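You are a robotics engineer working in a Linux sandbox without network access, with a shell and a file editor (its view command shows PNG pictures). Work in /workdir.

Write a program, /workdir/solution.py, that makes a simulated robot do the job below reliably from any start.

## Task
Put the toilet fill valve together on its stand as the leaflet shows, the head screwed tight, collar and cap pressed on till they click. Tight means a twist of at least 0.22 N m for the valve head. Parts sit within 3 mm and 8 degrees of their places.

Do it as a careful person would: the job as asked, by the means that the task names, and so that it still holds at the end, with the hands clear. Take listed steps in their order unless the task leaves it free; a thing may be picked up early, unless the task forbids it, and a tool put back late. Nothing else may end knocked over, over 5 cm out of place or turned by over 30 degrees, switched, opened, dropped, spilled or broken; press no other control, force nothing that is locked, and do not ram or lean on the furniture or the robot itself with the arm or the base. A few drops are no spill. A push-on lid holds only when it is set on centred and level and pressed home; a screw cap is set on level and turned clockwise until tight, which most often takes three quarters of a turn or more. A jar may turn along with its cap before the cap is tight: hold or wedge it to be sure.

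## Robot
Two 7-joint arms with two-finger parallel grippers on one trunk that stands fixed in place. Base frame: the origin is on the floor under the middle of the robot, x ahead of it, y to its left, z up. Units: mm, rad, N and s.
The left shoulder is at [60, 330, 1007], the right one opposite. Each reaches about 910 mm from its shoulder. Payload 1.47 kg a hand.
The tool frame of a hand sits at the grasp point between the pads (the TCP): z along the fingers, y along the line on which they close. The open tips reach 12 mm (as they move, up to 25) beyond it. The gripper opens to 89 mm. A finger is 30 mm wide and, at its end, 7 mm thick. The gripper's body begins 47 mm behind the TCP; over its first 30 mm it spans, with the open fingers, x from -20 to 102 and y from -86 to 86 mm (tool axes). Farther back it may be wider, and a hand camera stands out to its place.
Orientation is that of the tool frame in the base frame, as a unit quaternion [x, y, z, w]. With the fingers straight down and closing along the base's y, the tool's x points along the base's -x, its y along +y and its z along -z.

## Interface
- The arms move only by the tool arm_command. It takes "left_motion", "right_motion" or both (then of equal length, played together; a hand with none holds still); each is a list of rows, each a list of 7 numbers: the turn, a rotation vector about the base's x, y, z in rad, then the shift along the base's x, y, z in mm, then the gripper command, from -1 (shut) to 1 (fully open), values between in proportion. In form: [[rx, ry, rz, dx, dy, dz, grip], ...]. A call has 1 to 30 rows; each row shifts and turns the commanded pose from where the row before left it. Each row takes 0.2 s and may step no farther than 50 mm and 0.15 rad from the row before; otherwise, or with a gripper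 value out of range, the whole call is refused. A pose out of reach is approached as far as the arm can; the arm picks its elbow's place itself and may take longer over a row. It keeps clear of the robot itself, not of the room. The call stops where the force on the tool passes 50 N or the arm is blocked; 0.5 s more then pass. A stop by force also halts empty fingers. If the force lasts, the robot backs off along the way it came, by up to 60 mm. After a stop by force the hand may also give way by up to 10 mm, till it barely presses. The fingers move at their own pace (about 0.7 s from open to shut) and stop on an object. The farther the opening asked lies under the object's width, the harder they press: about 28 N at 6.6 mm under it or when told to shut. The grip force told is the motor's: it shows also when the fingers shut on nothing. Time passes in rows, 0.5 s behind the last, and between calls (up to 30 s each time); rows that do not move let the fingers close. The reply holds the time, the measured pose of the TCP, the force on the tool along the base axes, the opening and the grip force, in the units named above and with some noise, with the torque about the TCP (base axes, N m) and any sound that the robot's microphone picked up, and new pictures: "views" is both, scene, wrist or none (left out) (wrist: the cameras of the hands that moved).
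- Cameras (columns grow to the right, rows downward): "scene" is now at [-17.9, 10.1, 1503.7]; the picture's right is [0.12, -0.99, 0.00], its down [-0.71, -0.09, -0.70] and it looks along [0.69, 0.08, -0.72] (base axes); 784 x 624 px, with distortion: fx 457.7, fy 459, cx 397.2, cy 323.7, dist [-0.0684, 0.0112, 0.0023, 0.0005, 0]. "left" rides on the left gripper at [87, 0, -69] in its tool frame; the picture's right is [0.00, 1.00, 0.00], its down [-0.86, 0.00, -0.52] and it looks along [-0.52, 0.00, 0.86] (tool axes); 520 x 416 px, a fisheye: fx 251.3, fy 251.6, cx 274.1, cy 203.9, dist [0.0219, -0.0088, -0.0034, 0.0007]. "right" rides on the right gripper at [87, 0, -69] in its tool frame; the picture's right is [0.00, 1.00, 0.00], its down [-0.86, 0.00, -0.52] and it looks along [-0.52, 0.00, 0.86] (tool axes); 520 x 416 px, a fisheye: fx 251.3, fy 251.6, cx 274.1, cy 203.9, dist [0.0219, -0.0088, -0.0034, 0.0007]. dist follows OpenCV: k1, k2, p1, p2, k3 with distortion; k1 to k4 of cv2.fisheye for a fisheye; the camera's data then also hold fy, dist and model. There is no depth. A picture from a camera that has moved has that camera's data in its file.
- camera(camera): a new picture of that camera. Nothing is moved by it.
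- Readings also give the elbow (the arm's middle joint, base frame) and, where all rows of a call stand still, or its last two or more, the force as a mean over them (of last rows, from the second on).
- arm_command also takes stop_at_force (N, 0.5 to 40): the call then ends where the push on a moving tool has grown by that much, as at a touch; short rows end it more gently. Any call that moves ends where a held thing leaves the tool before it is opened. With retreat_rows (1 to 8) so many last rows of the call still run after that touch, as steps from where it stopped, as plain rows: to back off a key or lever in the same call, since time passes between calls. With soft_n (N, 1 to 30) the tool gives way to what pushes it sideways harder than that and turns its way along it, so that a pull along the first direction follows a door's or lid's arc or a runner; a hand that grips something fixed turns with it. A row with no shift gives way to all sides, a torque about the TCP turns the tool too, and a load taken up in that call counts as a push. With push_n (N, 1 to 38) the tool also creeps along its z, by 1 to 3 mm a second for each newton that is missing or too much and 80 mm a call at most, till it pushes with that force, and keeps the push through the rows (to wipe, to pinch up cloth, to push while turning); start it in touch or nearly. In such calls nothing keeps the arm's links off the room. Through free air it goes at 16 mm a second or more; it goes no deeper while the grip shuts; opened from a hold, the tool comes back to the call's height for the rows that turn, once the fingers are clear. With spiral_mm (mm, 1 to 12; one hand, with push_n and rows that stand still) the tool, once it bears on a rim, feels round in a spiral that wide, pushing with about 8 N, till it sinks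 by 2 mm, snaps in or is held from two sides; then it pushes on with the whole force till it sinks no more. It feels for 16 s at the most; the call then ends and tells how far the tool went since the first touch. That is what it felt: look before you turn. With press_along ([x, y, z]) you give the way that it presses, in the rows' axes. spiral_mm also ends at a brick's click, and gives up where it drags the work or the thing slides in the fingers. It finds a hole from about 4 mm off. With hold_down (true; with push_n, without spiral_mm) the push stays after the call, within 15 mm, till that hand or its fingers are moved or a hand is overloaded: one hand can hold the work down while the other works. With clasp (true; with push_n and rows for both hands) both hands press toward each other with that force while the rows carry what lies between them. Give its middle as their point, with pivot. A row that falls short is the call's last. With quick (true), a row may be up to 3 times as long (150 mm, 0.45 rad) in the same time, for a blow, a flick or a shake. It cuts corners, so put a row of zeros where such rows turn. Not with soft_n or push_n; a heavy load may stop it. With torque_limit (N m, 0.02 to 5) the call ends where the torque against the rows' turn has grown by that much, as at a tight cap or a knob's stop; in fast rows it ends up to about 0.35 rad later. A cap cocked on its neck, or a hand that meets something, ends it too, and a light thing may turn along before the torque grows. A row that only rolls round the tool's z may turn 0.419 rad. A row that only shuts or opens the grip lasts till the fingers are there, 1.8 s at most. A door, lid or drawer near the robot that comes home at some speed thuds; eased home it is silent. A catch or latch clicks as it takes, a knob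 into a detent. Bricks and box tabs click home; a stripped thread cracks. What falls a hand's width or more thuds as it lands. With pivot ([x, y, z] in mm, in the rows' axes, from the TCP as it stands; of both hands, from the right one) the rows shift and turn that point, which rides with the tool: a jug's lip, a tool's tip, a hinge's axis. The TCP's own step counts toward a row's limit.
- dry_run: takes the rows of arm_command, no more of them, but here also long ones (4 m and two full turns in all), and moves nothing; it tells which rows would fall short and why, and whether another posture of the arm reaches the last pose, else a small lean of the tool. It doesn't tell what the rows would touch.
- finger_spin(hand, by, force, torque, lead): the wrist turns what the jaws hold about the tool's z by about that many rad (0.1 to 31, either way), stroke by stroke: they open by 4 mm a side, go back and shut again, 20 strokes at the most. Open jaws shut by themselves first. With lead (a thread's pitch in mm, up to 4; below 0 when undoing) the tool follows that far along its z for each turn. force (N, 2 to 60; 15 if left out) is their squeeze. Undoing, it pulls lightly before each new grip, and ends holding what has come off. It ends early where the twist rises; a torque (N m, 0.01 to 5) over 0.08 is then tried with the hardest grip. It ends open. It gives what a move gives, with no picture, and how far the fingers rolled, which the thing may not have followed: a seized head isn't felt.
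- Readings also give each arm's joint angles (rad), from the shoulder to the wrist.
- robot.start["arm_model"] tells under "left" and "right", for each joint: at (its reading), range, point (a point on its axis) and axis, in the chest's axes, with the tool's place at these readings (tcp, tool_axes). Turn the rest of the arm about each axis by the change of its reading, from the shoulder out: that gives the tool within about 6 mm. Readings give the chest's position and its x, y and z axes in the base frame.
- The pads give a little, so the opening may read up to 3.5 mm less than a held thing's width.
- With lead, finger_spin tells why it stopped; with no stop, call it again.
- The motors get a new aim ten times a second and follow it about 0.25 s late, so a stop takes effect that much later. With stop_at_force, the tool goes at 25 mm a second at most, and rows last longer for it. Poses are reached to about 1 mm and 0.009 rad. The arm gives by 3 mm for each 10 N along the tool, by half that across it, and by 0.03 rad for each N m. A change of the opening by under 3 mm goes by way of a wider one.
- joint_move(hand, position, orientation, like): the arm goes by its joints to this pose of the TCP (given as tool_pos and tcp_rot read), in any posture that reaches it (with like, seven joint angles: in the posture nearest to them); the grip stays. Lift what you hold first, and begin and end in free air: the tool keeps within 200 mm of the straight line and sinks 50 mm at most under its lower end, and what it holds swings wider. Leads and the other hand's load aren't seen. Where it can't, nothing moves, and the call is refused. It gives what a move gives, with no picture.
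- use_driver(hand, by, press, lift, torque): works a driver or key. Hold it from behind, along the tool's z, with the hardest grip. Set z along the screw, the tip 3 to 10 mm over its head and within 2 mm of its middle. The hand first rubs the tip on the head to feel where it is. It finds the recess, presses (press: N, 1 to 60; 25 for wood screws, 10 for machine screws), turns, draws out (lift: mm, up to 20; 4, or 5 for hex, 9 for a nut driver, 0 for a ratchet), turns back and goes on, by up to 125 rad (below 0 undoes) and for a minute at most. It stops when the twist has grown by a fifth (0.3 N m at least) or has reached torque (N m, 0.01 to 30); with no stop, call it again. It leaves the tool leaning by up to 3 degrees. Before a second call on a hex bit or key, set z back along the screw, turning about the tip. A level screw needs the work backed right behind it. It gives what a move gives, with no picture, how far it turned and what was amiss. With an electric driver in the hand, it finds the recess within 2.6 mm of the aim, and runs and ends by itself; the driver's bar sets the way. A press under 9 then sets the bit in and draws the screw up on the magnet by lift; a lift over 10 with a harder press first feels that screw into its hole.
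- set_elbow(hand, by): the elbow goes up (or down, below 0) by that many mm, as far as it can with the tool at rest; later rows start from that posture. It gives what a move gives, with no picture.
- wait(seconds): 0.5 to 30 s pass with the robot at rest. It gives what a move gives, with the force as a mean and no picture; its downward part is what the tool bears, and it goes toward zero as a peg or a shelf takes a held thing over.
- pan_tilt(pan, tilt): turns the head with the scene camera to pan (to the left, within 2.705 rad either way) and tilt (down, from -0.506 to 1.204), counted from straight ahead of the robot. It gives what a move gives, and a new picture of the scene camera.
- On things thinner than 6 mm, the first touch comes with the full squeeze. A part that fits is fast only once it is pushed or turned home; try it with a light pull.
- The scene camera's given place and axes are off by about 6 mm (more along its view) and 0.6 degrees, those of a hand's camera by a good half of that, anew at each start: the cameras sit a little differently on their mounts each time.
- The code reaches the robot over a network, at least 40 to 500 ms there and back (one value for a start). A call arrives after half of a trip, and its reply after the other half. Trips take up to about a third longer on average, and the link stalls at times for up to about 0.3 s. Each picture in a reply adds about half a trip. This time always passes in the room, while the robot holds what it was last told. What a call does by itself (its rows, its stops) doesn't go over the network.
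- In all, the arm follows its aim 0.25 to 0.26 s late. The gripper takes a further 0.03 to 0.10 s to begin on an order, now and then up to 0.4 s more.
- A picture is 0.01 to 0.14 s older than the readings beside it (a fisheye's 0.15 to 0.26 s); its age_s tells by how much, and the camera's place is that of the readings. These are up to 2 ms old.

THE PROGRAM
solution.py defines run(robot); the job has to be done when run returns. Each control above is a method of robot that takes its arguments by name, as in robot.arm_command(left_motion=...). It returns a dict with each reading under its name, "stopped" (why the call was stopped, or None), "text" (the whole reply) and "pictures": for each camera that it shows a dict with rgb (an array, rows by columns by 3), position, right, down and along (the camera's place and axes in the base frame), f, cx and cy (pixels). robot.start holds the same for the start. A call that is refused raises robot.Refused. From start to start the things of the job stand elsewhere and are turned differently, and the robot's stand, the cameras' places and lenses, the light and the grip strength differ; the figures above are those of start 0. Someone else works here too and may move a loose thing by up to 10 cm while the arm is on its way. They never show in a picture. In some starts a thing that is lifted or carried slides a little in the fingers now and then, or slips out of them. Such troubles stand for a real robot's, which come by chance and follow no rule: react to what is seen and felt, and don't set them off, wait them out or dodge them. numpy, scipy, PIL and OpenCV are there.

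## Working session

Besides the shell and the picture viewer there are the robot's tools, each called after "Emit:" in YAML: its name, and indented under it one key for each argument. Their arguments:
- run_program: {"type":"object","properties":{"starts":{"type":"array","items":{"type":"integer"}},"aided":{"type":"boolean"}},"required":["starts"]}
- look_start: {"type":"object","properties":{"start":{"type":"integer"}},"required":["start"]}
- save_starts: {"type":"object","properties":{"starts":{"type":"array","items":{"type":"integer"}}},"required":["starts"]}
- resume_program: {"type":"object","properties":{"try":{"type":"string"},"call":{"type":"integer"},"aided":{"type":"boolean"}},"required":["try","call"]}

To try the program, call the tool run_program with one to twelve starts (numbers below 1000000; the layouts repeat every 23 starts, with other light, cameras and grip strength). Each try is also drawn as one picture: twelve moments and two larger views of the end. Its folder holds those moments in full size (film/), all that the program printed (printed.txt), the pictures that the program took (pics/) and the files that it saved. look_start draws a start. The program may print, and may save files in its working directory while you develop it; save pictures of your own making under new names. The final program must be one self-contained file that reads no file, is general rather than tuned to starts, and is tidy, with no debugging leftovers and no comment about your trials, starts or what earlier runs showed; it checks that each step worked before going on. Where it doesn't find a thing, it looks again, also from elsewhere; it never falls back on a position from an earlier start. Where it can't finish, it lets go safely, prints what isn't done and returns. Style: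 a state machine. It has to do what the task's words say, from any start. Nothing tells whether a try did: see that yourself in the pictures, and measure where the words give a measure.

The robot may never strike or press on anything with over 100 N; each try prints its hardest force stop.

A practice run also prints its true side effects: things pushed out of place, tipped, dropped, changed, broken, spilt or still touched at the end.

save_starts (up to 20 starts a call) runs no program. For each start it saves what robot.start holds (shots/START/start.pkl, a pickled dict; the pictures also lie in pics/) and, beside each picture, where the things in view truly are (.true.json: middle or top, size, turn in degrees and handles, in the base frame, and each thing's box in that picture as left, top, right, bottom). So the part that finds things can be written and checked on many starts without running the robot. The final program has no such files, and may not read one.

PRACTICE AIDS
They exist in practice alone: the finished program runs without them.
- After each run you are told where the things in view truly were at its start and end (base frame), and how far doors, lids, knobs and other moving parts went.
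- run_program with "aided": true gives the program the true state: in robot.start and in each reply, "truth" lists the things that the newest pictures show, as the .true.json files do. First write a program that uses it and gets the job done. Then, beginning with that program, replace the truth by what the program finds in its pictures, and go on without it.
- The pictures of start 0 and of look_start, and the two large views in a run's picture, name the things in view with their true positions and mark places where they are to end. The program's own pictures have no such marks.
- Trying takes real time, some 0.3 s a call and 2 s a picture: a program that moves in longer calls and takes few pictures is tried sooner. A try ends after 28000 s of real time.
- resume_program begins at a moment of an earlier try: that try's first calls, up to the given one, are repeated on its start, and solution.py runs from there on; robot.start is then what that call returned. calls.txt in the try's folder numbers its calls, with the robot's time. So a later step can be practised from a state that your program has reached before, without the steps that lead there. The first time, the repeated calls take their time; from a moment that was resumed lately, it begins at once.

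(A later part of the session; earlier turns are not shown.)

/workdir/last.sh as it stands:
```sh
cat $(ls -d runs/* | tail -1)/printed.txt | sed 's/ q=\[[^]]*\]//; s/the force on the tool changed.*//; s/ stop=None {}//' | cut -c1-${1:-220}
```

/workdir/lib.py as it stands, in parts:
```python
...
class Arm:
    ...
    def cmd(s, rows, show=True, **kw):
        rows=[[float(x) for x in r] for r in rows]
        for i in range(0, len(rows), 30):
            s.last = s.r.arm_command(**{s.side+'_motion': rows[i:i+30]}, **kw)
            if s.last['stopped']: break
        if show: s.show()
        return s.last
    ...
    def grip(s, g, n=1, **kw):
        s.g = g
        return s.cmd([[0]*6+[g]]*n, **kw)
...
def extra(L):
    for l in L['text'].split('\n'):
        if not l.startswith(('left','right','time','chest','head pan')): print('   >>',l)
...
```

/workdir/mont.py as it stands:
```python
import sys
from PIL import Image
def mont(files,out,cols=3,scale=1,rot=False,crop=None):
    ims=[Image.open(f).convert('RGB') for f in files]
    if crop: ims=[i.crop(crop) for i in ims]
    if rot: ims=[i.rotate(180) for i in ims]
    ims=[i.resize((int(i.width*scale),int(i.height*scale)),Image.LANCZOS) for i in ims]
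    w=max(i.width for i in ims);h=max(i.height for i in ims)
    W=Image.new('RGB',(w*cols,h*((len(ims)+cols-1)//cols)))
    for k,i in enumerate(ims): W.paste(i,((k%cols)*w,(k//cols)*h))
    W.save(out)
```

Emit:
resume_program:
  try: "runs/010_start2"
  call: 191
  aided: true

```text
start 2: the program ran to its end; ended at 326 s after 44 calls; force stops 0; side effects: fv cap is still touched; picture: runs/012_start2/film.png
truly, at the start (base frame, mm): valve stand middle [702.0, 113.0, 822.0], turned -1.0 degrees; cone washer middle [706.0, 323.0, 747.0], turned -12.0 degrees; float cup middle [582.0, 18.0, 765.0], turned 82.0 degrees; inlet filter middle [559.0, 99.0, 755.0], turned -14.0 degrees; valve seal middle [701.0, -86.0, 749.0], turned -101.0 degrees; lock collar middle [618.0, 297.0, 748.0], turned -138.0 degrees; valve head middle [616.0, -201.0, 757.0], turned -174.0 degrees; valve cap middle [856.0, -80.0, 754.0], turned 126.0 degrees; filter holder middle [595.0, -65.0, 748.0], turned -90.0 degrees
truly, at the end (base frame, mm): valve stand middle [705.0, 116.0, 822.0], turned -54.0 degrees; cone washer middle [705.0, 116.0, 767.0], turned -84.0 degrees; float cup middle [705.0, 117.0, 816.0], turned 28.0 degrees; valve seal middle [705.0, 116.0, 928.0], turned -86.0 degrees; lock collar middle [705.0, 116.0, 783.0], turned 153.0 degrees; valve head middle [705.0, 116.0, 909.0], turned 134.0 degrees; valve cap middle [709.0, 119.0, 937.0], turned 141.0 degrees; filter holder middle [595.0, -65.0, 748.0], turned -90.0 degrees; leaflet middle [884.0, 321.0, 873.0], turned -93.0 degrees
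=[0.3, 0.2, -0.9] T=[0.02, -0.01, 0.0] w=47.5 gf=28.0 j=[0.578, 0.649, 0.026, 1.557, -0.082, 0.035, 0.066] stop=None {}
t=318.4 right p=[704.5, 116.0, 958.9] q=[0.858, 0.268, 0.418, -0.132] F=[0.1, -0.4, 0.7] T=[-0.02, -0.03, -0.01] w=47.5 gf=27.5 j=[0.578, 0.681, 0.024, 1.555, -0.084, -0.002, 0.066] stop=stopped in row 8 (right hand): the force on the tool changed by as much as was asked; the commanded pose now lies on the row's line, as far along as the tool got {}
   >> stopped in row 8 (right hand): the force on the tool changed by as much as was asked; the commanded pose now lies on the row's line, as far along as the tool got
foot at 924.7772788667835 [{'name': 'valve cap', 'centre': [709.0, 118.0, 939.0], 'size': [48.0, 48.0, 28.0], 'yaw': 143.0, 'tilt': 4, 'foot_top_z': [923.0, 955.0]}]
t=319.4 right p=[702.8, 115.5, 958.7] q=[0.858, 0.27, 0.418, -0.128] F=[0.1, -0.1, -0.7] T=[-0.05, -0.02, 0.0] w=47.5 gf=27.6 j=[0.59, 0.677, 0.009, 1.562, -0.086, -0.002, 0.072] stop=None {}
t=320.3 right p=[702.9, 115.8, 958.6] q=[0.858, 0.27, 0.418, -0.126] F=[-0.7, -2.0, 3.2] T=[-0.15, -0.03, -0.02] w=47.5 gf=27.5 j=[0.597, 0.677, 0.002, 1.56, -0.087, 0.0, 0.073] stop=None {}
t=321.2 right p=[703.7, 115.9, 958.3] q=[0.858, 0.271, 0.418, -0.127] F=[-1.3, -2.6, 4.2] T=[-0.15, 0.06, -0.02] w=47.5 gf=28.0 j=[0.593, 0.681, 0.003, 1.555, -0.087, 0.003, 0.072] stop=None {}
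t=322.1 right p=[703.9, 116.0, 958.3] q=[0.858, 0.271, 0.419, -0.127] F=[-0.5, -4.1, 5.7] T=[-0.16, 0.1, -0.03] w=47.5 gf=27.7 j=[0.593, 0.681, 0.005, 1.555, -0.087, 0.0, 0.072] stop=None {}
t=323.0 right p=[704.2, 116.1, 958.3] q=[0.858, 0.269, 0.418, -0.127] F=[-0.9, -2.6, 6.0] T=[-0.12, 0.06, -0.01] w=47.5 gf=27.7 j=[0.592, 0.682, 0.007, 1.552, -0.086, 0.003, 0.072] stop=None {}
t=323.9 right p=[704.6, 115.9, 958.3] q=[0.858, 0.269, 0.419, -0.128] F=[0.1, -0.7, 6.7] T=[-0.07, 0.09, -0.04] w=47.5 gf=27.9 j=[0.592, 0.682, 0.007, 1.553, -0.086, -0.003, 0.072] stop=None {}
t=324.8 right p=[704.9, 115.9, 958.0] q=[0.857, 0.269, 0.42, -0.128] F=[0.3, -2.0, 7.9] T=[-0.1, 0.03, -0.02] w=47.5 gf=27.8 j=[0.592, 0.684, 0.007, 1.553, -0.086, -0.005, 0.072] stop=None {}
t=325.8 right p=[705.2, 116.2, 957.5] q=[0.857, 0.269, 0.421, -0.127] F=[0.1, -1.0, 9.6] T=[-0.13, 0.02, 0.0] w=47.5 gf=27.7 j=[0.592, 0.688, 0.005, 1.553, -0.087, -0.01, 0.072] stop=None {}
{'name': 'valve cap', 'centre': [709.0, 119.0, 937.0], 'size': [48.0, 48.0, 28.0], 'yaw': 141.0, 'tilt': 8, 'foot_top_z': [919.0, 955.0]}
[709. 119. 937.]
```

```bash
cd /workdir; bash last.sh 300 | sed 's/j=\[.*, \(.*\)\]/j7=\1/';  python3 -c "
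from mont import *
import glob
f=sorted(glob.glob('runs/012_start2/pics/*t.png'))[2:]
print(f)
mont(f,'m.png',6,1,crop=(120,120,420,400))
"
```

```text
t=272.8 left p=[704.3, 117.6, 904.8] F=[-0.6, 0.3, -0.1] T=[-0.02, 0.03, -0.01] w=66.4 gf=0.0 j7=-0.569
t=274.5 left p=[693.2, 122.3, 955.3] F=[0.8, -0.1, -0.4] T=[-0.01, 0.02, 0.0] w=66.4 gf=0.1 j7=-0.576
t=276.1 left p=[632.6, 148.2, 971.4] F=[0.8, -0.5, 0.4] T=[-0.02, -0.01, -0.01] w=66.4 gf=0.1 j7=-0.59
jmove like [-0.21 -0.51  0.    2.38  0.07  0.99 -0.24]
t=278.2 left p=[449.7, 400.7, 1050.3] F=[0.0, 0.3, -0.1] T=[-0.04, 0.02, 0.0] w=66.4 gf=0.0 j7=-0.243
jmove like [ 0.36  0.28  0.    1.97 -0.    0.09  0.  ]
t=279.9 right p=[692.9, -88.5, 999.8] F=[0.0, 0.0, -0.3] T=[0.0, -0.05, 0.0] w=64.7 gf=0.1 j7=0.01
t=282.4 right p=[691.9, -90.7, 823.3] F=[0.7, -0.2, 0.6] T=[0.02, -0.02, 0.02] w=30.7 gf=0.0 j7=-0.016
{'name': 'valve seal', 'centre': [701.0, -86.0, 749.0], 'size': [28.0, 28.0, 17.0], 'yaw': -101.0, 'tilt': 0, 'foot_top_z': [740.0, 757.0]}
t=283.8 right p=[693.9, -88.3, 803.2] F=[0.0, 0.0, -0.7] T=[0.02, 0.0, -0.01] w=30.7 gf=0.1 j7=-0.012
t=285.6 right p=[691.1, -90.0, 776.9] F=[-0.1, -1.4, 0.4] T=[0.02, 0.03, -0.03] w=30.7 gf=0.0 j7=-0.01
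t=286.9 right p=[690.9, -89.6, 777.7] F=[0.6, 0.5, 1.9] T=[0.06, 0.03, 0.03] w=12.6 gf=28.4 j7=-0.005
grasp at [-1.68877917 -0.39822483  2.1231468 ]
t=288.1 right p=[693.3, -87.2, 824.9] F=[-0.5, -0.1, -0.1] T=[0.04, 0.01, 0.03] w=12.6 gf=7.7 j7=-0.014
t=290.1 right p=[694.4, -91.9, 1001.9] F=[0.4, -0.7, 0.1] T=[0.0, 0.02, 0.01] w=12.6 gf=27.4 j7=-0.028
{'name': 'valve stand', 'centre': [705.0, 116.0, 822.0], 'size': [116.0, 116.0, 165.0], 'yaw': -54.0, 'tilt': 0, 'foot_top_z': [740.0, 905.0]}
t=293.1 right p=[695.3, 110.1, 984.7] F=[-0.8, -0.6, -0.4] T=[0.0, -0.01, 0.0] w=12.6 gf=27.5 j7=0.052
{'name': 'valve stand', 'centre': [705.0, 116.0, 822.0], 'size': [116.0, 116.0, 165.0], 'yaw': -54.0, 'tilt': 0, 'foot_top_z': [740.0, 905.0]}
t=295.5 right p=[696.5, 111.0, 966.3] F=[0.6, -0.2, 0.5] T=[-0.02, -0.02, 0.02] w=12.6 gf=28.1 j7=0.061
t=296.8 right p=[695.3, 111.4, 961.7] F=[1.1, -0.6, 0.2] T=[-0.02, 0.01, -0.03] w=12.6 gf=27.7 j7=0.065 stop=stopped in row 3 (right hand): 
   >> stopped in row 3 (right hand): 
foot at 926.1231467966153 [{'name': 'valve seal', 'centre': [704.0, 117.0, 933.0], 'size': [28.0, 28.0, 17.0], 'yaw': -87.0, 'tilt': 3, 'foot_top_z': [923.0, 943.0]}]
t=298.1 right p=[695.8, 112.3, 961.7] F=[-0.5, 0.4, 0.5] T=[-0.01, 0.02, 0.02] w=31.0 gf=0.1 j7=0.065
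t=299.3 right p=[646.1, 78.9, 981.0] F=[-0.9, 0.5, -0.6] T=[-0.01, -0.05, -0.04] w=31.0 gf=0.1 j7=0.072
[{'name': 'valve seal', 'centre': [705.0, 116.0, 928.0], 'size': [28.0, 28.0, 17.0], 'yaw': -86.0, 'tilt': 0, 'foot_top_z': [920.0, 937.0]}]
t=300.3 right p=[646.6, 79.8, 1001.1] F=[0.1, 0.6, 0.4] T=[-0.01, 0.02, 0.0] w=31.0 gf=0.0 j7=0.065
jmove like [ 0.3   0.8   0.    1.22 -0.    0.22  0.  ]
t=301.9 right p=[850.8, -81.3, 1000.4] F=[0.7, 0.5, -0.4] T=[-0.04, 0.02, -0.01] w=31.0 gf=0.1 j7=0.003
t=303.7 right p=[853.1, -83.4, 821.7] F=[0.0, -0.1, -1.1] T=[0.02, -0.04, -0.02] w=66.1 gf=0.0 j7=0.007
{'name': 'valve cap', 'centre': [856.0, -80.0, 754.0], 'size': [48.0, 48.0, 28.0], 'yaw': 126.0, 'tilt': 0, 'foot_top_z': [740.0, 768.0]}
t=305.1 right p=[850.7, -80.7, 800.2] F=[-0.5, 0.0, -0.1] T=[0.0, -0.03, -0.02] w=66.1 gf=0.0 j7=0.009
t=307.0 right p=[851.4, -79.9, 774.3] F=[-0.4, 0.2, -0.6] T=[-0.02, 0.0, 0.01] w=66.1 gf=0.1 j7=0.01
t=308.6 right p=[851.2, -80.1, 774.4] F=[-0.6, -0.5, 0.2] T=[0.02, -0.01, -0.02] w=47.5 gf=27.6 j7=0.012
grasp at [-0.02973766  1.39819797  0.27727887]
t=309.9 right p=[849.5, -81.3, 822.1] F=[0.4, 0.5, 0.1] T=[-0.01, 0.01, -0.03] w=47.5 gf=28.0 j7=0.009
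t=311.9 right p=[851.2, -80.7, 1015.1] F=[-0.1, -1.0, 0.0] T=[-0.03, 0.04, 0.04] w=47.5 gf=27.7 j7=0.01
{'name': 'valve stand', 'centre': [705.0, 116.0, 822.0], 'size': [116.0, 116.0, 165.0], 'yaw': -54.0, 'tilt': 0, 'foot_top_z': [740.0, 905.0]}
t=314.3 right p=[700.6, 106.1, 994.0] F=[-0.5, -0.2, -0.8] T=[0.0, 0.05, 0.07] w=47.5 gf=28.1 j7=0.051
{'name': 'valve stand', 'centre': [705.0, 116.0, 822.0], 'size': [116.0, 116.0, 165.0], 'yaw': -54.0, 'tilt': 0, 'foot_top_z': [740.0, 905.0]}
t=316.0 right p=[702.2, 115.2, 974.8] F=[0.3, 0.2, -0.9] T=[0.02, -0.01, 0.0] w=47.5 gf=28.0 j7=0.066
t=318.4 right p=[704.5, 116.0, 958.9] F=[0.1, -0.4, 0.7] T=[-0.02, -0.03, -0.01] w=47.5 gf=27.5 j7=0.066 stop=stopped in row 8 (right hand): 
   >> stopped in row 8 (right hand): 
foot at 924.7772788667835 [{'name': 'valve cap', 'centre': [709.0, 118.0, 939.0], 'size': [48.0, 48.0, 28.0], 'yaw': 143.0, 'tilt': 4, 'foot_top_z': [923.0, 955.0]}]
t=319.4 right p=[702.8, 115.5, 958.7] F=[0.1, -0.1, -0.7] T=[-0.05, -0.02, 0.0] w=47.5 gf=27.6 j7=0.072
t=320.3 right p=[702.9, 115.8, 958.6] F=[-0.7, -2.0, 3.2] T=[-0.15, -0.03, -0.02] w=47.5 gf=27.5 j7=0.073
t=321.2 right p=[703.7, 115.9, 958.3] F=[-1.3, -2.6, 4.2] T=[-0.15, 0.06, -0.02] w=47.5 gf=28.0 j7=0.072
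t=322.1 right p=[703.9, 116.0, 958.3] F=[-0.5, -4.1, 5.7] T=[-0.16, 0.1, -0.03] w=47.5 gf=27.7 j7=0.072
t=323.0 right p=[704.2, 116.1, 958.3] F=[-0.9, -2.6, 6.0] T=[-0.12, 0.06, -0.01] w=47.5 gf=27.7 j7=0.072
t=323.9 right p=[704.6, 115.9, 958.3] F=[0.1, -0.7, 6.7] T=[-0.07, 0.09, -0.04] w=47.5 gf=27.9 j7=0.072
t=324.8 right p=[704.9, 115.9, 958.0] F=[0.3, -2.0, 7.9] T=[-0.1, 0.03, -0.02] w=47.5 gf=27.8 j7=0.072
t=325.8 right p=[705.2, 116.2, 957.5] F=[0.1, -1.0, 9.6] T=[-0.13, 0.02, 0.0] w=47.5 gf=27.7 j7=0.072
{'name': 'valve cap', 'centre': [709.0, 119.0, 937.0], 'size': [48.0, 48.0, 28.0], 'yaw': 141.0, 'tilt': 8, 'foot_top_z': [919.0, 955.0]}
[709. 119. 937.]
['runs/012_start2/pics/236_left.png', 'runs/012_start2/pics/240_right.png', 'runs/012_start2/pics/243_right.png', 'runs/012_start2/pics/245_right.png', 'runs/012_start2/pics/247_right.png', 'runs/012_start2/pics/249_right.png', 'runs/012_start2/pics/250_right.png', 'runs/012_start2/pics/251_right.png', 'runs/012_start2/pics/252_right.png', 'runs/012_start2/pics/253_right.png', 'runs/012_start2/pics/254_right.png', 'runs/012_start2/pics/259_right.png', 'runs/012_start2/pics/262_right.png', 'runs/012_start2/pics/263_right.png', 'runs/012_start2/pics/265_right.png', 'runs/012_start2/pics/267_right.png', 'runs/012_start2/pics/268_right.png', 'runs/012_start2/pics/269_right.png', 'runs/012_start2/pics/270_right.png', 'runs/012_start2/pics/280_right.png']
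```

View /workdir/m.png

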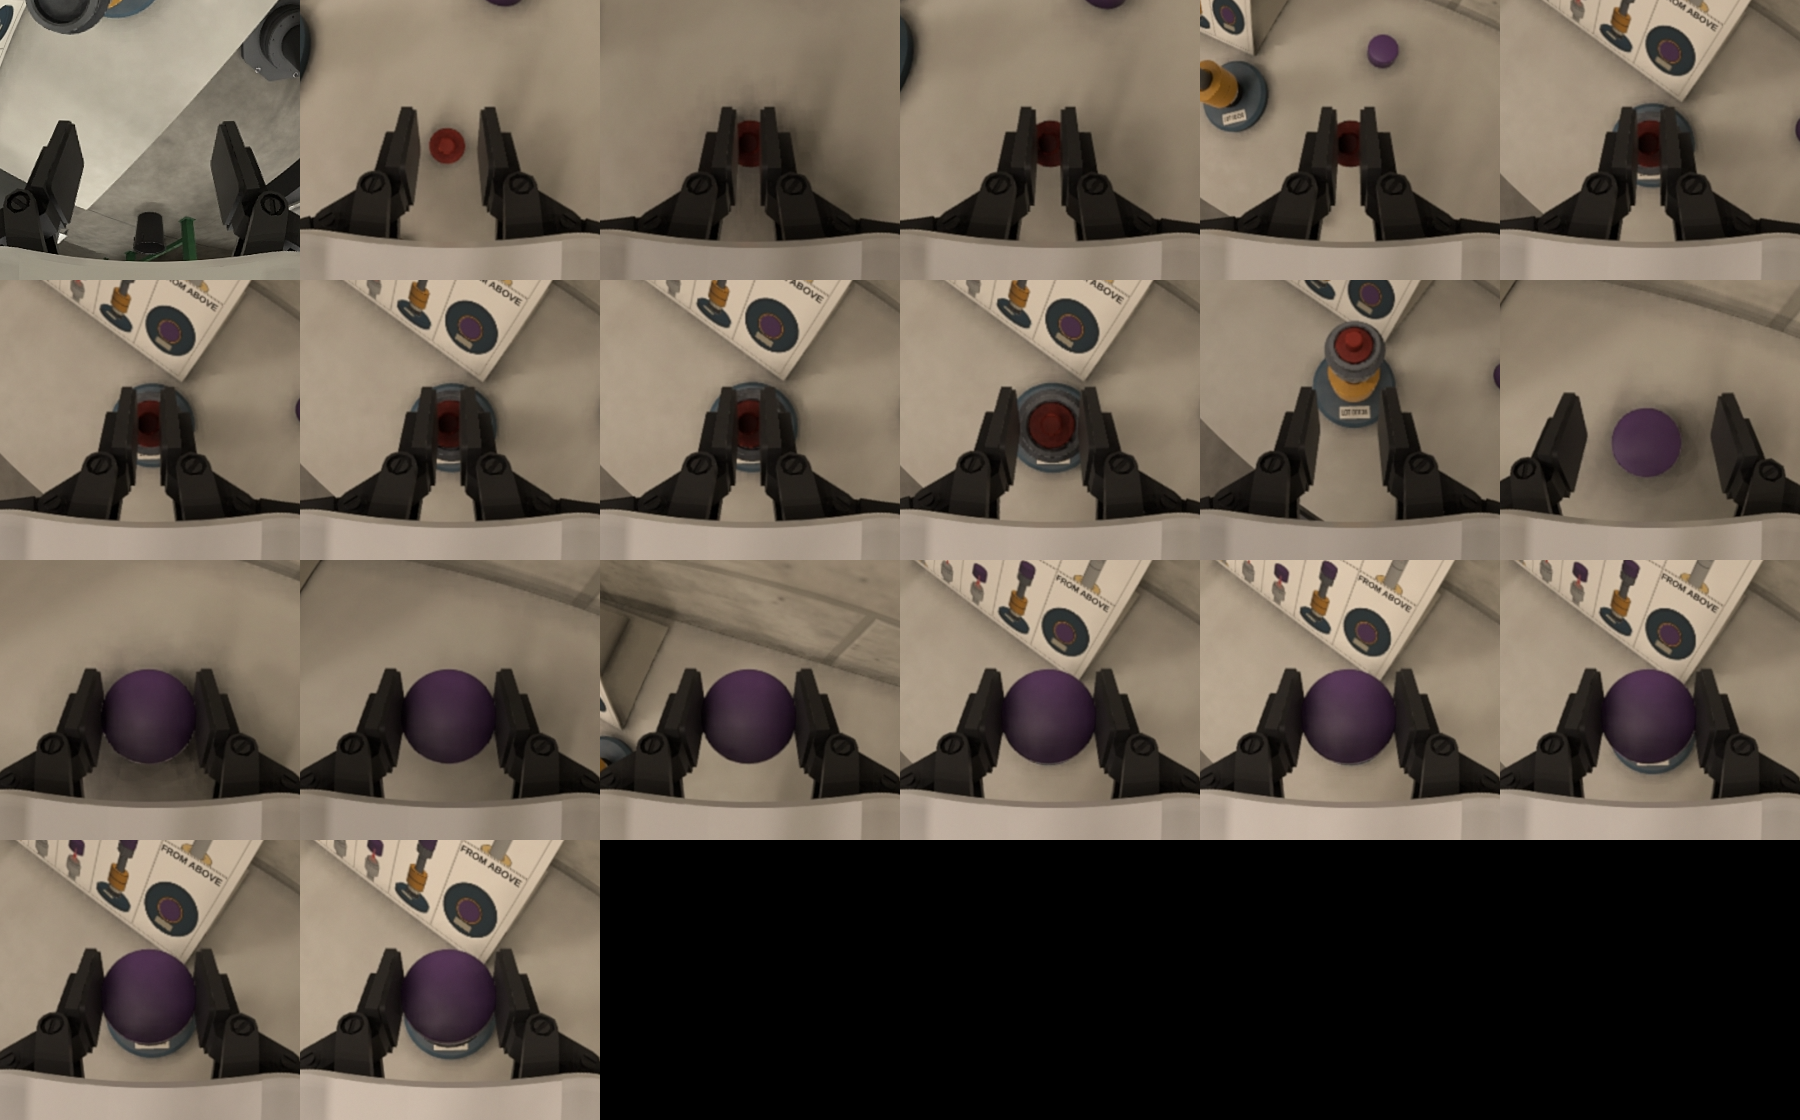

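```bash
cd /workdir; grep -n "" runs/012_start2/calls.txt | sed -n 220,228p; cat > solution.py <<'EOF'
import sys; sys.path.insert(0,'/workdir')
from lib import *
def run(robot):
    A=Arm(robot,'right'); A.g=-1
    def d():
        T={t['name']:t for t in robot.camera(camera='right')['truth']}
        print(T['valve cap']); 
        return np.array(T['valve stand']['centre'][:2])-T['valve cap']['centre'][:2]
    e=d(); print(e)
    A.cmd([[0,0,0,*e,-20,-1]]); 
    e=d(); print(e)
    A.cmd([[0,0,0,*e,-12,-1]]); 
    e=d(); print(e)
    for i in range(22):
        A.cmd([[0,0,0,0,0,-1.5,-1],[0,0,0,0,0,0,-1],[0,0,0,0,0,0,-1]]); extra(A.last)
        if 'heard' in A.last['text']: break
    print(A.last.keys(), {k:v for k,v in A.last.items() if 'heard' in k})
    d()
    A.grip(1)
    A.cmd([[0,0,0,-10,-7,10,1]]*6,views='both'); print(A.last['truth'])
EOF
```

```text
220:220 311.9 s arm_command
221:221 312.1 s camera
222:222 314.3 s arm_command
223:223 314.6 s camera
224:224 314.9 s camera
225:225 316.0 s arm_command
226:226 318.4 s arm_command
227:227 319.4 s arm_command
228:228 320.3 s arm_command
```

Emit:
resume_program:
  try: "runs/012_start2"
  call: 222
  aided: true

```text
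start 2: the program ran to its end; ended at 352 s after 30 calls; force stops 0; side effects: none; picture: runs/013_start2/film.png
truly, at the start (base frame, mm): valve stand middle [702.0, 113.0, 822.0], turned -1.0 degrees; cone washer middle [706.0, 323.0, 747.0], turned -12.0 degrees; float cup middle [582.0, 18.0, 765.0], turned 82.0 degrees; inlet filter middle [559.0, 99.0, 755.0], turned -14.0 degrees; valve seal middle [701.0, -86.0, 749.0], turned -101.0 degrees; lock collar middle [618.0, 297.0, 748.0], turned -138.0 degrees; valve head middle [616.0, -201.0, 757.0], turned -174.0 degrees; valve cap middle [856.0, -80.0, 754.0], turned 126.0 degrees; filter holder middle [595.0, -65.0, 748.0], turned -90.0 degrees
truly, at the end (base frame, mm): valve stand middle [705.0, 116.0, 822.0], turned -54.0 degrees; cone washer middle [705.0, 116.0, 767.0], turned -84.0 degrees; float cup middle [705.0, 117.0, 816.0], turned 28.0 degrees; valve seal middle [705.0, 116.0, 928.0], turned -84.0 degrees; lock collar middle [705.0, 116.0, 783.0], turned 153.0 degrees; valve head middle [705.0, 116.0, 909.0], turned 134.0 degrees; valve cap middle [705.0, 116.0, 931.0], turned 141.0 degrees; filter holder middle [595.0, -65.0, 748.0], turned -90.0 degrees; leaflet middle [884.0, 321.0, 873.0], turned -93.0 degrees
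 0.084] stop=None {}
t=347.6 right p=[705.7, 116.4, 951.5] q=[0.853, 0.262, 0.431, -0.135] F=[-1.4, -2.2, 18.8] T=[0.12, -0.12, -0.08] w=47.3 gf=27.3 j=[0.595, 0.702, 0.0, 1.566, -0.084, -0.065, 0.084] stop=None {}
dict_keys(['stopped', 'text', 'time', 'left_tool_pos', 'left_tcp_rot', 'left_force', 'left_mean force', 'left_wrist_torque', 'left_grip_width', 'left_gripper_force', 'left_joint angles', 'left_elbow', 'right_tool_pos', 'right_tcp_rot', 'right_force', 'right_mean force', 'right_wrist_torque', 'right_grip_width', 'right_gripper_force', 'right_joint angles', 'right_elbow', "right joints allow a turn about the tool's z of", 'chest position', 'chest axes', 'head pan, tilt', 'truth', 'pictures']) {}
{'name': 'valve cap', 'centre': [709.0, 119.0, 935.0], 'size': [48.0, 48.0, 28.0], 'yaw': 141.0, 'tilt': 16, 'foot_top_z': [913.0, 956.0]}
t=350.0 right p=[705.0, 116.1, 951.3] q=[0.853, 0.262, 0.431, -0.135] F=[-0.1, -1.0, -0.2] T=[0.0, 0.0, 0.01] w=88.8 gf=0.1 j=[0.595, 0.698, 0.0, 1.573, -0.084, -0.066, 0.084] stop=None {}
t=351.9 right p=[641.4, 74.9, 989.7] q=[0.859, 0.268, 0.415, -0.133] F=[0.5, -0.4, -0.9] T=[0.01, -0.02, -0.03] w=88.8 gf=0.1 j=[0.572, 0.4, 0.026, 1.909, -0.089, -0.07, 0.079] stop=None {}
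[{'name': 'valve stand', 'centre': [705.0, 116.0, 822.0], 'size': [116.0, 116.0, 165.0], 'yaw': -54.0, 'tilt': 0, 'foot_top_z': [740.0, 905.0]}, {'name': 'cone washer', 'centre': [705.0, 116.0, 767.0], 'size': [44.0, 44.0, 14.0], 'yaw': -84.0, 'tilt': 0, 'foot_top_z': [760.0, 774.0]}, {'name': 'float cup', 'centre': [705.0, 117.0, 816.0], 'size': [55.0, 55.0, 50.0], 'yaw': 28.0, 'tilt': 0, 'foot_top_z': [791.0, 841.0]}, {'name': 'valve seal', 'centre': [705.0, 116.0, 928.0], 'size': [28.0, 28.0, 17.0], 'yaw': -84.0, 'tilt': 0, 'foot_top_z': [920.0, 937.0]}, {'name': 'lock collar', 'centre': [705.0, 116.0, 783.0], 'size': [40.0, 40.0, 16.0], 'yaw': 153.0, 'tilt': 0, 'foot_top_z': [775.0, 791.0]}, {'name': 'valve head', 'centre': [705.0, 116.0, 909.0], 'size': [47.0, 47.0, 34.0], 'yaw': 134.0, 'tilt': 0, 'foot_top_z': [892.0, 926.0]}, {'name': 'valve cap', 'centre': [705.0, 116.0, 931.0], 'size': [48.0, 48.0, 28.0], 'yaw': 141.0, 'tilt': 0, 'foot_top_z': [917.0, 945.0]}, {'name': 'filter holder', 'centre': [595.0, -65.0, 748.0], 'size': [44.0, 44.0, 17.0], 'yaw': -90.0, 'tilt': 0, 'foot_top_z': [740.0, 757.0]}, {'name': 'leaflet', 'centre': [884.0, 321.0, 873.0], 'size': [420.0, 193.0, 265.0], 'yaw': -93.0, 'tilt': 0, 'foot_top_z': [740.0, 1005.0]}]
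```

```bash
cd /workdir; bash last.sh 1300 | sed 's/j=\[.*, \(.*\)\]/j7=\1/'
```

```text
{'name': 'valve cap', 'centre': [703.0, 111.0, 972.0], 'size': [48.0, 48.0, 28.0], 'yaw': 144.0, 'tilt': 0, 'foot_top_z': [958.0, 987.0]}
[2. 5.]
t=316.6 right p=[702.8, 114.4, 973.7] F=[0.4, -0.1, 0.5] T=[0.02, 0.06, -0.01] w=47.5 gf=28.0 j7=0.073
{'name': 'valve cap', 'centre': [706.0, 117.0, 951.0], 'size': [48.0, 48.0, 28.0], 'yaw': 144.0, 'tilt': 0, 'foot_top_z': [936.0, 965.0]}
[-1. -1.]
t=318.5 right p=[701.8, 114.9, 962.8] F=[-0.9, -0.1, -0.1] T=[-0.01, 0.0, 0.04] w=47.5 gf=27.8 j7=0.077
{'name': 'valve cap', 'centre': [706.0, 118.0, 942.0], 'size': [48.0, 48.0, 28.0], 'yaw': 144.0, 'tilt': 0, 'foot_top_z': [928.0, 956.0]}
[-1. -2.]
t=320.1 right p=[701.6, 116.0, 962.0] F=[0.0, -0.5, 0.2] T=[0.03, 0.01, 0.0] w=47.5 gf=27.9 j7=0.079
t=321.4 right p=[701.3, 116.8, 960.6] F=[-0.2, 0.2, -0.8] T=[0.01, 0.01, -0.04] w=47.5 gf=28.1 j7=0.08
t=322.7 right p=[702.4, 117.4, 960.6] F=[-0.4, -0.6, 2.4] T=[-0.06, -0.02, 0.01] w=47.5 gf=27.7 j7=0.08
t=324.0 right p=[702.4, 117.4, 960.6] F=[-0.2, -0.4, 3.2] T=[-0.08, 0.02, -0.03] w=47.5 gf=28.2 j7=0.08
t=325.4 right p=[702.4, 117.3, 960.6] F=[-0.4, 0.4, 4.0] T=[-0.02, -0.01, -0.01] w=47.5 gf=28.2 j7=0.079
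t=326.7 right p=[702.5, 117.3, 960.5] F=[-0.3, -0.4, 6.3] T=[-0.11, -0.02, 0.0] w=47.5 gf=28.2 j7=0.08
t=328.0 right p=[702.7, 117.5, 960.3] F=[-0.7, 0.3, 6.9] T=[-0.08, 0.03, 0.0] w=47.5 gf=28.2 j7=0.08
t=329.3 right p=[702.9, 117.6, 960.0] F=[-1.4, -1.2, 7.9] T=[-0.12, 0.0, 0.0] w=47.5 gf=27.6 j7=0.082
t=330.6 right p=[703.2, 117.8, 959.9] F=[-2.2, -1.5, 9.7] T=[-0.19, -0.01, -0.03] w=47.5 gf=27.8 j7=0.084
t=331.9 right p=[703.2, 117.8, 959.9] F=[0.4, 0.8, 9.7] T=[-0.12, -0.03, 0.02] w=47.5 gf=27.8 j7=0.082
t=333.2 right p=[703.2, 117.9, 959.9] F=[-1.4, -0.9, 10.7] T=[-0.12, -0.03, 0.0] w=47.5 gf=27.4 j7=0.082
t=334.5 right p=[704.0, 118.3, 959.3] F=[-1.7, -1.1, 13.2] T=[-0.21, -0.05, -0.01] w=47.5 gf=27.3 j7=0.082
t=335.8 right p=[704.0, 118.4, 959.2] F=[-0.3, -0.2, 13.9] T=[-0.17, -0.13, 0.02] w=47.5 gf=28.0 j7=0.084
t=337.1 right p=[704.0, 118.5, 959.2] F=[0.5, -0.6, 15.6] T=[-0.19, -0.07, -0.01] w=47.5 gf=27.5 j7=0.084
t=338.4 right p=[704.1, 118.6, 959.1] F=[-0.3, -0.9, 15.6] T=[-0.19, -0.11, -0.03] w=47.5 gf=27.7 j7=0.084
t=339.8 right p=[704.3, 118.8, 958.8] F=[0.8, 2.1, 16.2] T=[-0.14, -0.12, 0.02] w=47.5 gf=27.5 j7=0.082
t=341.1 right p=[704.3, 118.6, 958.3] F=[0.6, 1.4, 17.0] T=[-0.17, -0.12, 0.01] w=47.5 gf=27.2 j7=0.082
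t=342.4 right p=[704.8, 119.5, 957.6] F=[1.7, 0.8, 17.7] T=[-0.18, -0.22, 0.05] w=47.5 gf=27.2 j7=0.082
t=343.7 right p=[705.4, 118.8, 956.5] F=[3.6, 2.2, 17.4] T=[-0.16, -0.13, 0.02] w=47.5 gf=27.3 j7=0.082
t=345.0 right p=[705.9, 116.5, 951.7] F=[1.0, -0.5, 16.1] T=[0.14, -0.17, 0.0] w=47.3 gf=27.0 j7=0.082
t=346.3 right p=[705.7, 116.5, 951.6] F=[-0.4, -2.3, 16.5] T=[0.14, -0.13, -0.07] w=47.3 gf=26.8 j7=0.084
t=347.6 right p=[705.7, 116.4, 951.5] F=[-1.4, -2.2, 18.8] T=[0.12, -0.12, -0.08] w=47.3 gf=27.3 j7=0.084
dict_keys(['stopped', 'text', 'time', 'left_tool_pos', 'left_tcp_rot', 'left_force', 'left_mean force', 'left_wrist_torque', 'left_grip_width', 'left_gripper_force', 'left_joint angles', 'left_elbow', 'right_tool_pos', 'right_tcp_rot', 'right_force', 'right_mean force', 'right_wrist_torque', 'right_grip_width', 'right_gripper_force', 'right_joint angles', 'right_elbow', "right joints allow a turn about the tool's z of", 'chest position', 'chest axes', 'head pan, tilt', 'truth', 'pictures']) {}
{'name': 'valve cap', 'centre': [709.0, 119.0, 935.0], 'size': [48.0, 48.0, 28.0], 'yaw': 141.0, 'tilt': 16, 'foot_top_z': [913.0, 956.0]}
t=350.0 right p=[705.0, 116.1, 951.3] F=[-0.1, -1.0, -0.2] T=[0.0, 0.0, 0.01] w=88.8 gf=0.1 j7=0.084
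t=351.9 right p=[641.4, 74.9, 989.7] F=[0.5, -0.4, -0.9] T=[0.01, -0.02, -0.03] w=88.8 gf=0.1 j7=0.079
[{'name': 'valve stand', 'centre': [705.0, 116.0, 822.0], 'size': [116.0, 116.0, 165.0], 'yaw': -54.0, 'tilt': 0, 'foot_top_z': [740.0, 905.0]}, {'name': 'cone washer', 'centre': [705.0, 116.0, 767.0], 'size': [44.0, 44.0, 14.0], 'yaw': -84.0, 'tilt': 0, 'foot_top_z': [760.0, 774.0]}, {'name': 'float cup', 'centre': [705.0, 117.0, 816.0], 'size': [55.0, 55.0, 50.0], 'yaw': 28.0, 'tilt': 0, 'foot_top_z': [791.0, 841.0]}, {'name': 'valve seal', 'centre': [705.0, 116.0, 928.0], 'size': [28.0, 28.0, 17.0], 'yaw': -84.0, 'tilt': 0, 'foot_top_z': [920.0, 937.0]}, {'name': 'lock collar', 'centre': [705.0, 116.0, 783.0], 'size': [40.0, 40.0, 16.0], 'yaw': 153.0, 'tilt': 0, 'foot_top_z': [775.0, 791.0]}, {'name': 'valve head', 'centre': [705.0, 116.0, 909.0], 'size': [47.0, 47.0, 34.0], 'yaw': 134.0, 'tilt': 0, 'foot_top_z': [892.0, 926.0]}, {'name': 'valve cap', 'centre': [705.0, 116.0, 931.0], 'size': [48.0, 48.0, 28.0], 'yaw': 141.0, 'tilt': 0, 'foot_top_z': [917.0, 945.0]}, {'name': 'filter holder', 'centre': [595.0, -65.0, 748.0], 'size': [44.0, 44.0, 17.0], 'yaw': -90.0, 'tilt': 0, 'foot_top_z': [740.0, 757.0]}, {'name': 'leaflet', 'centre': [884.0, 321.0, 873.0], 'size': [420.0, 193.0, 265.0], 'yaw': -93.0, 'tilt': 0, 'foot_top_z': [740.0, 1005.0]}]
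```

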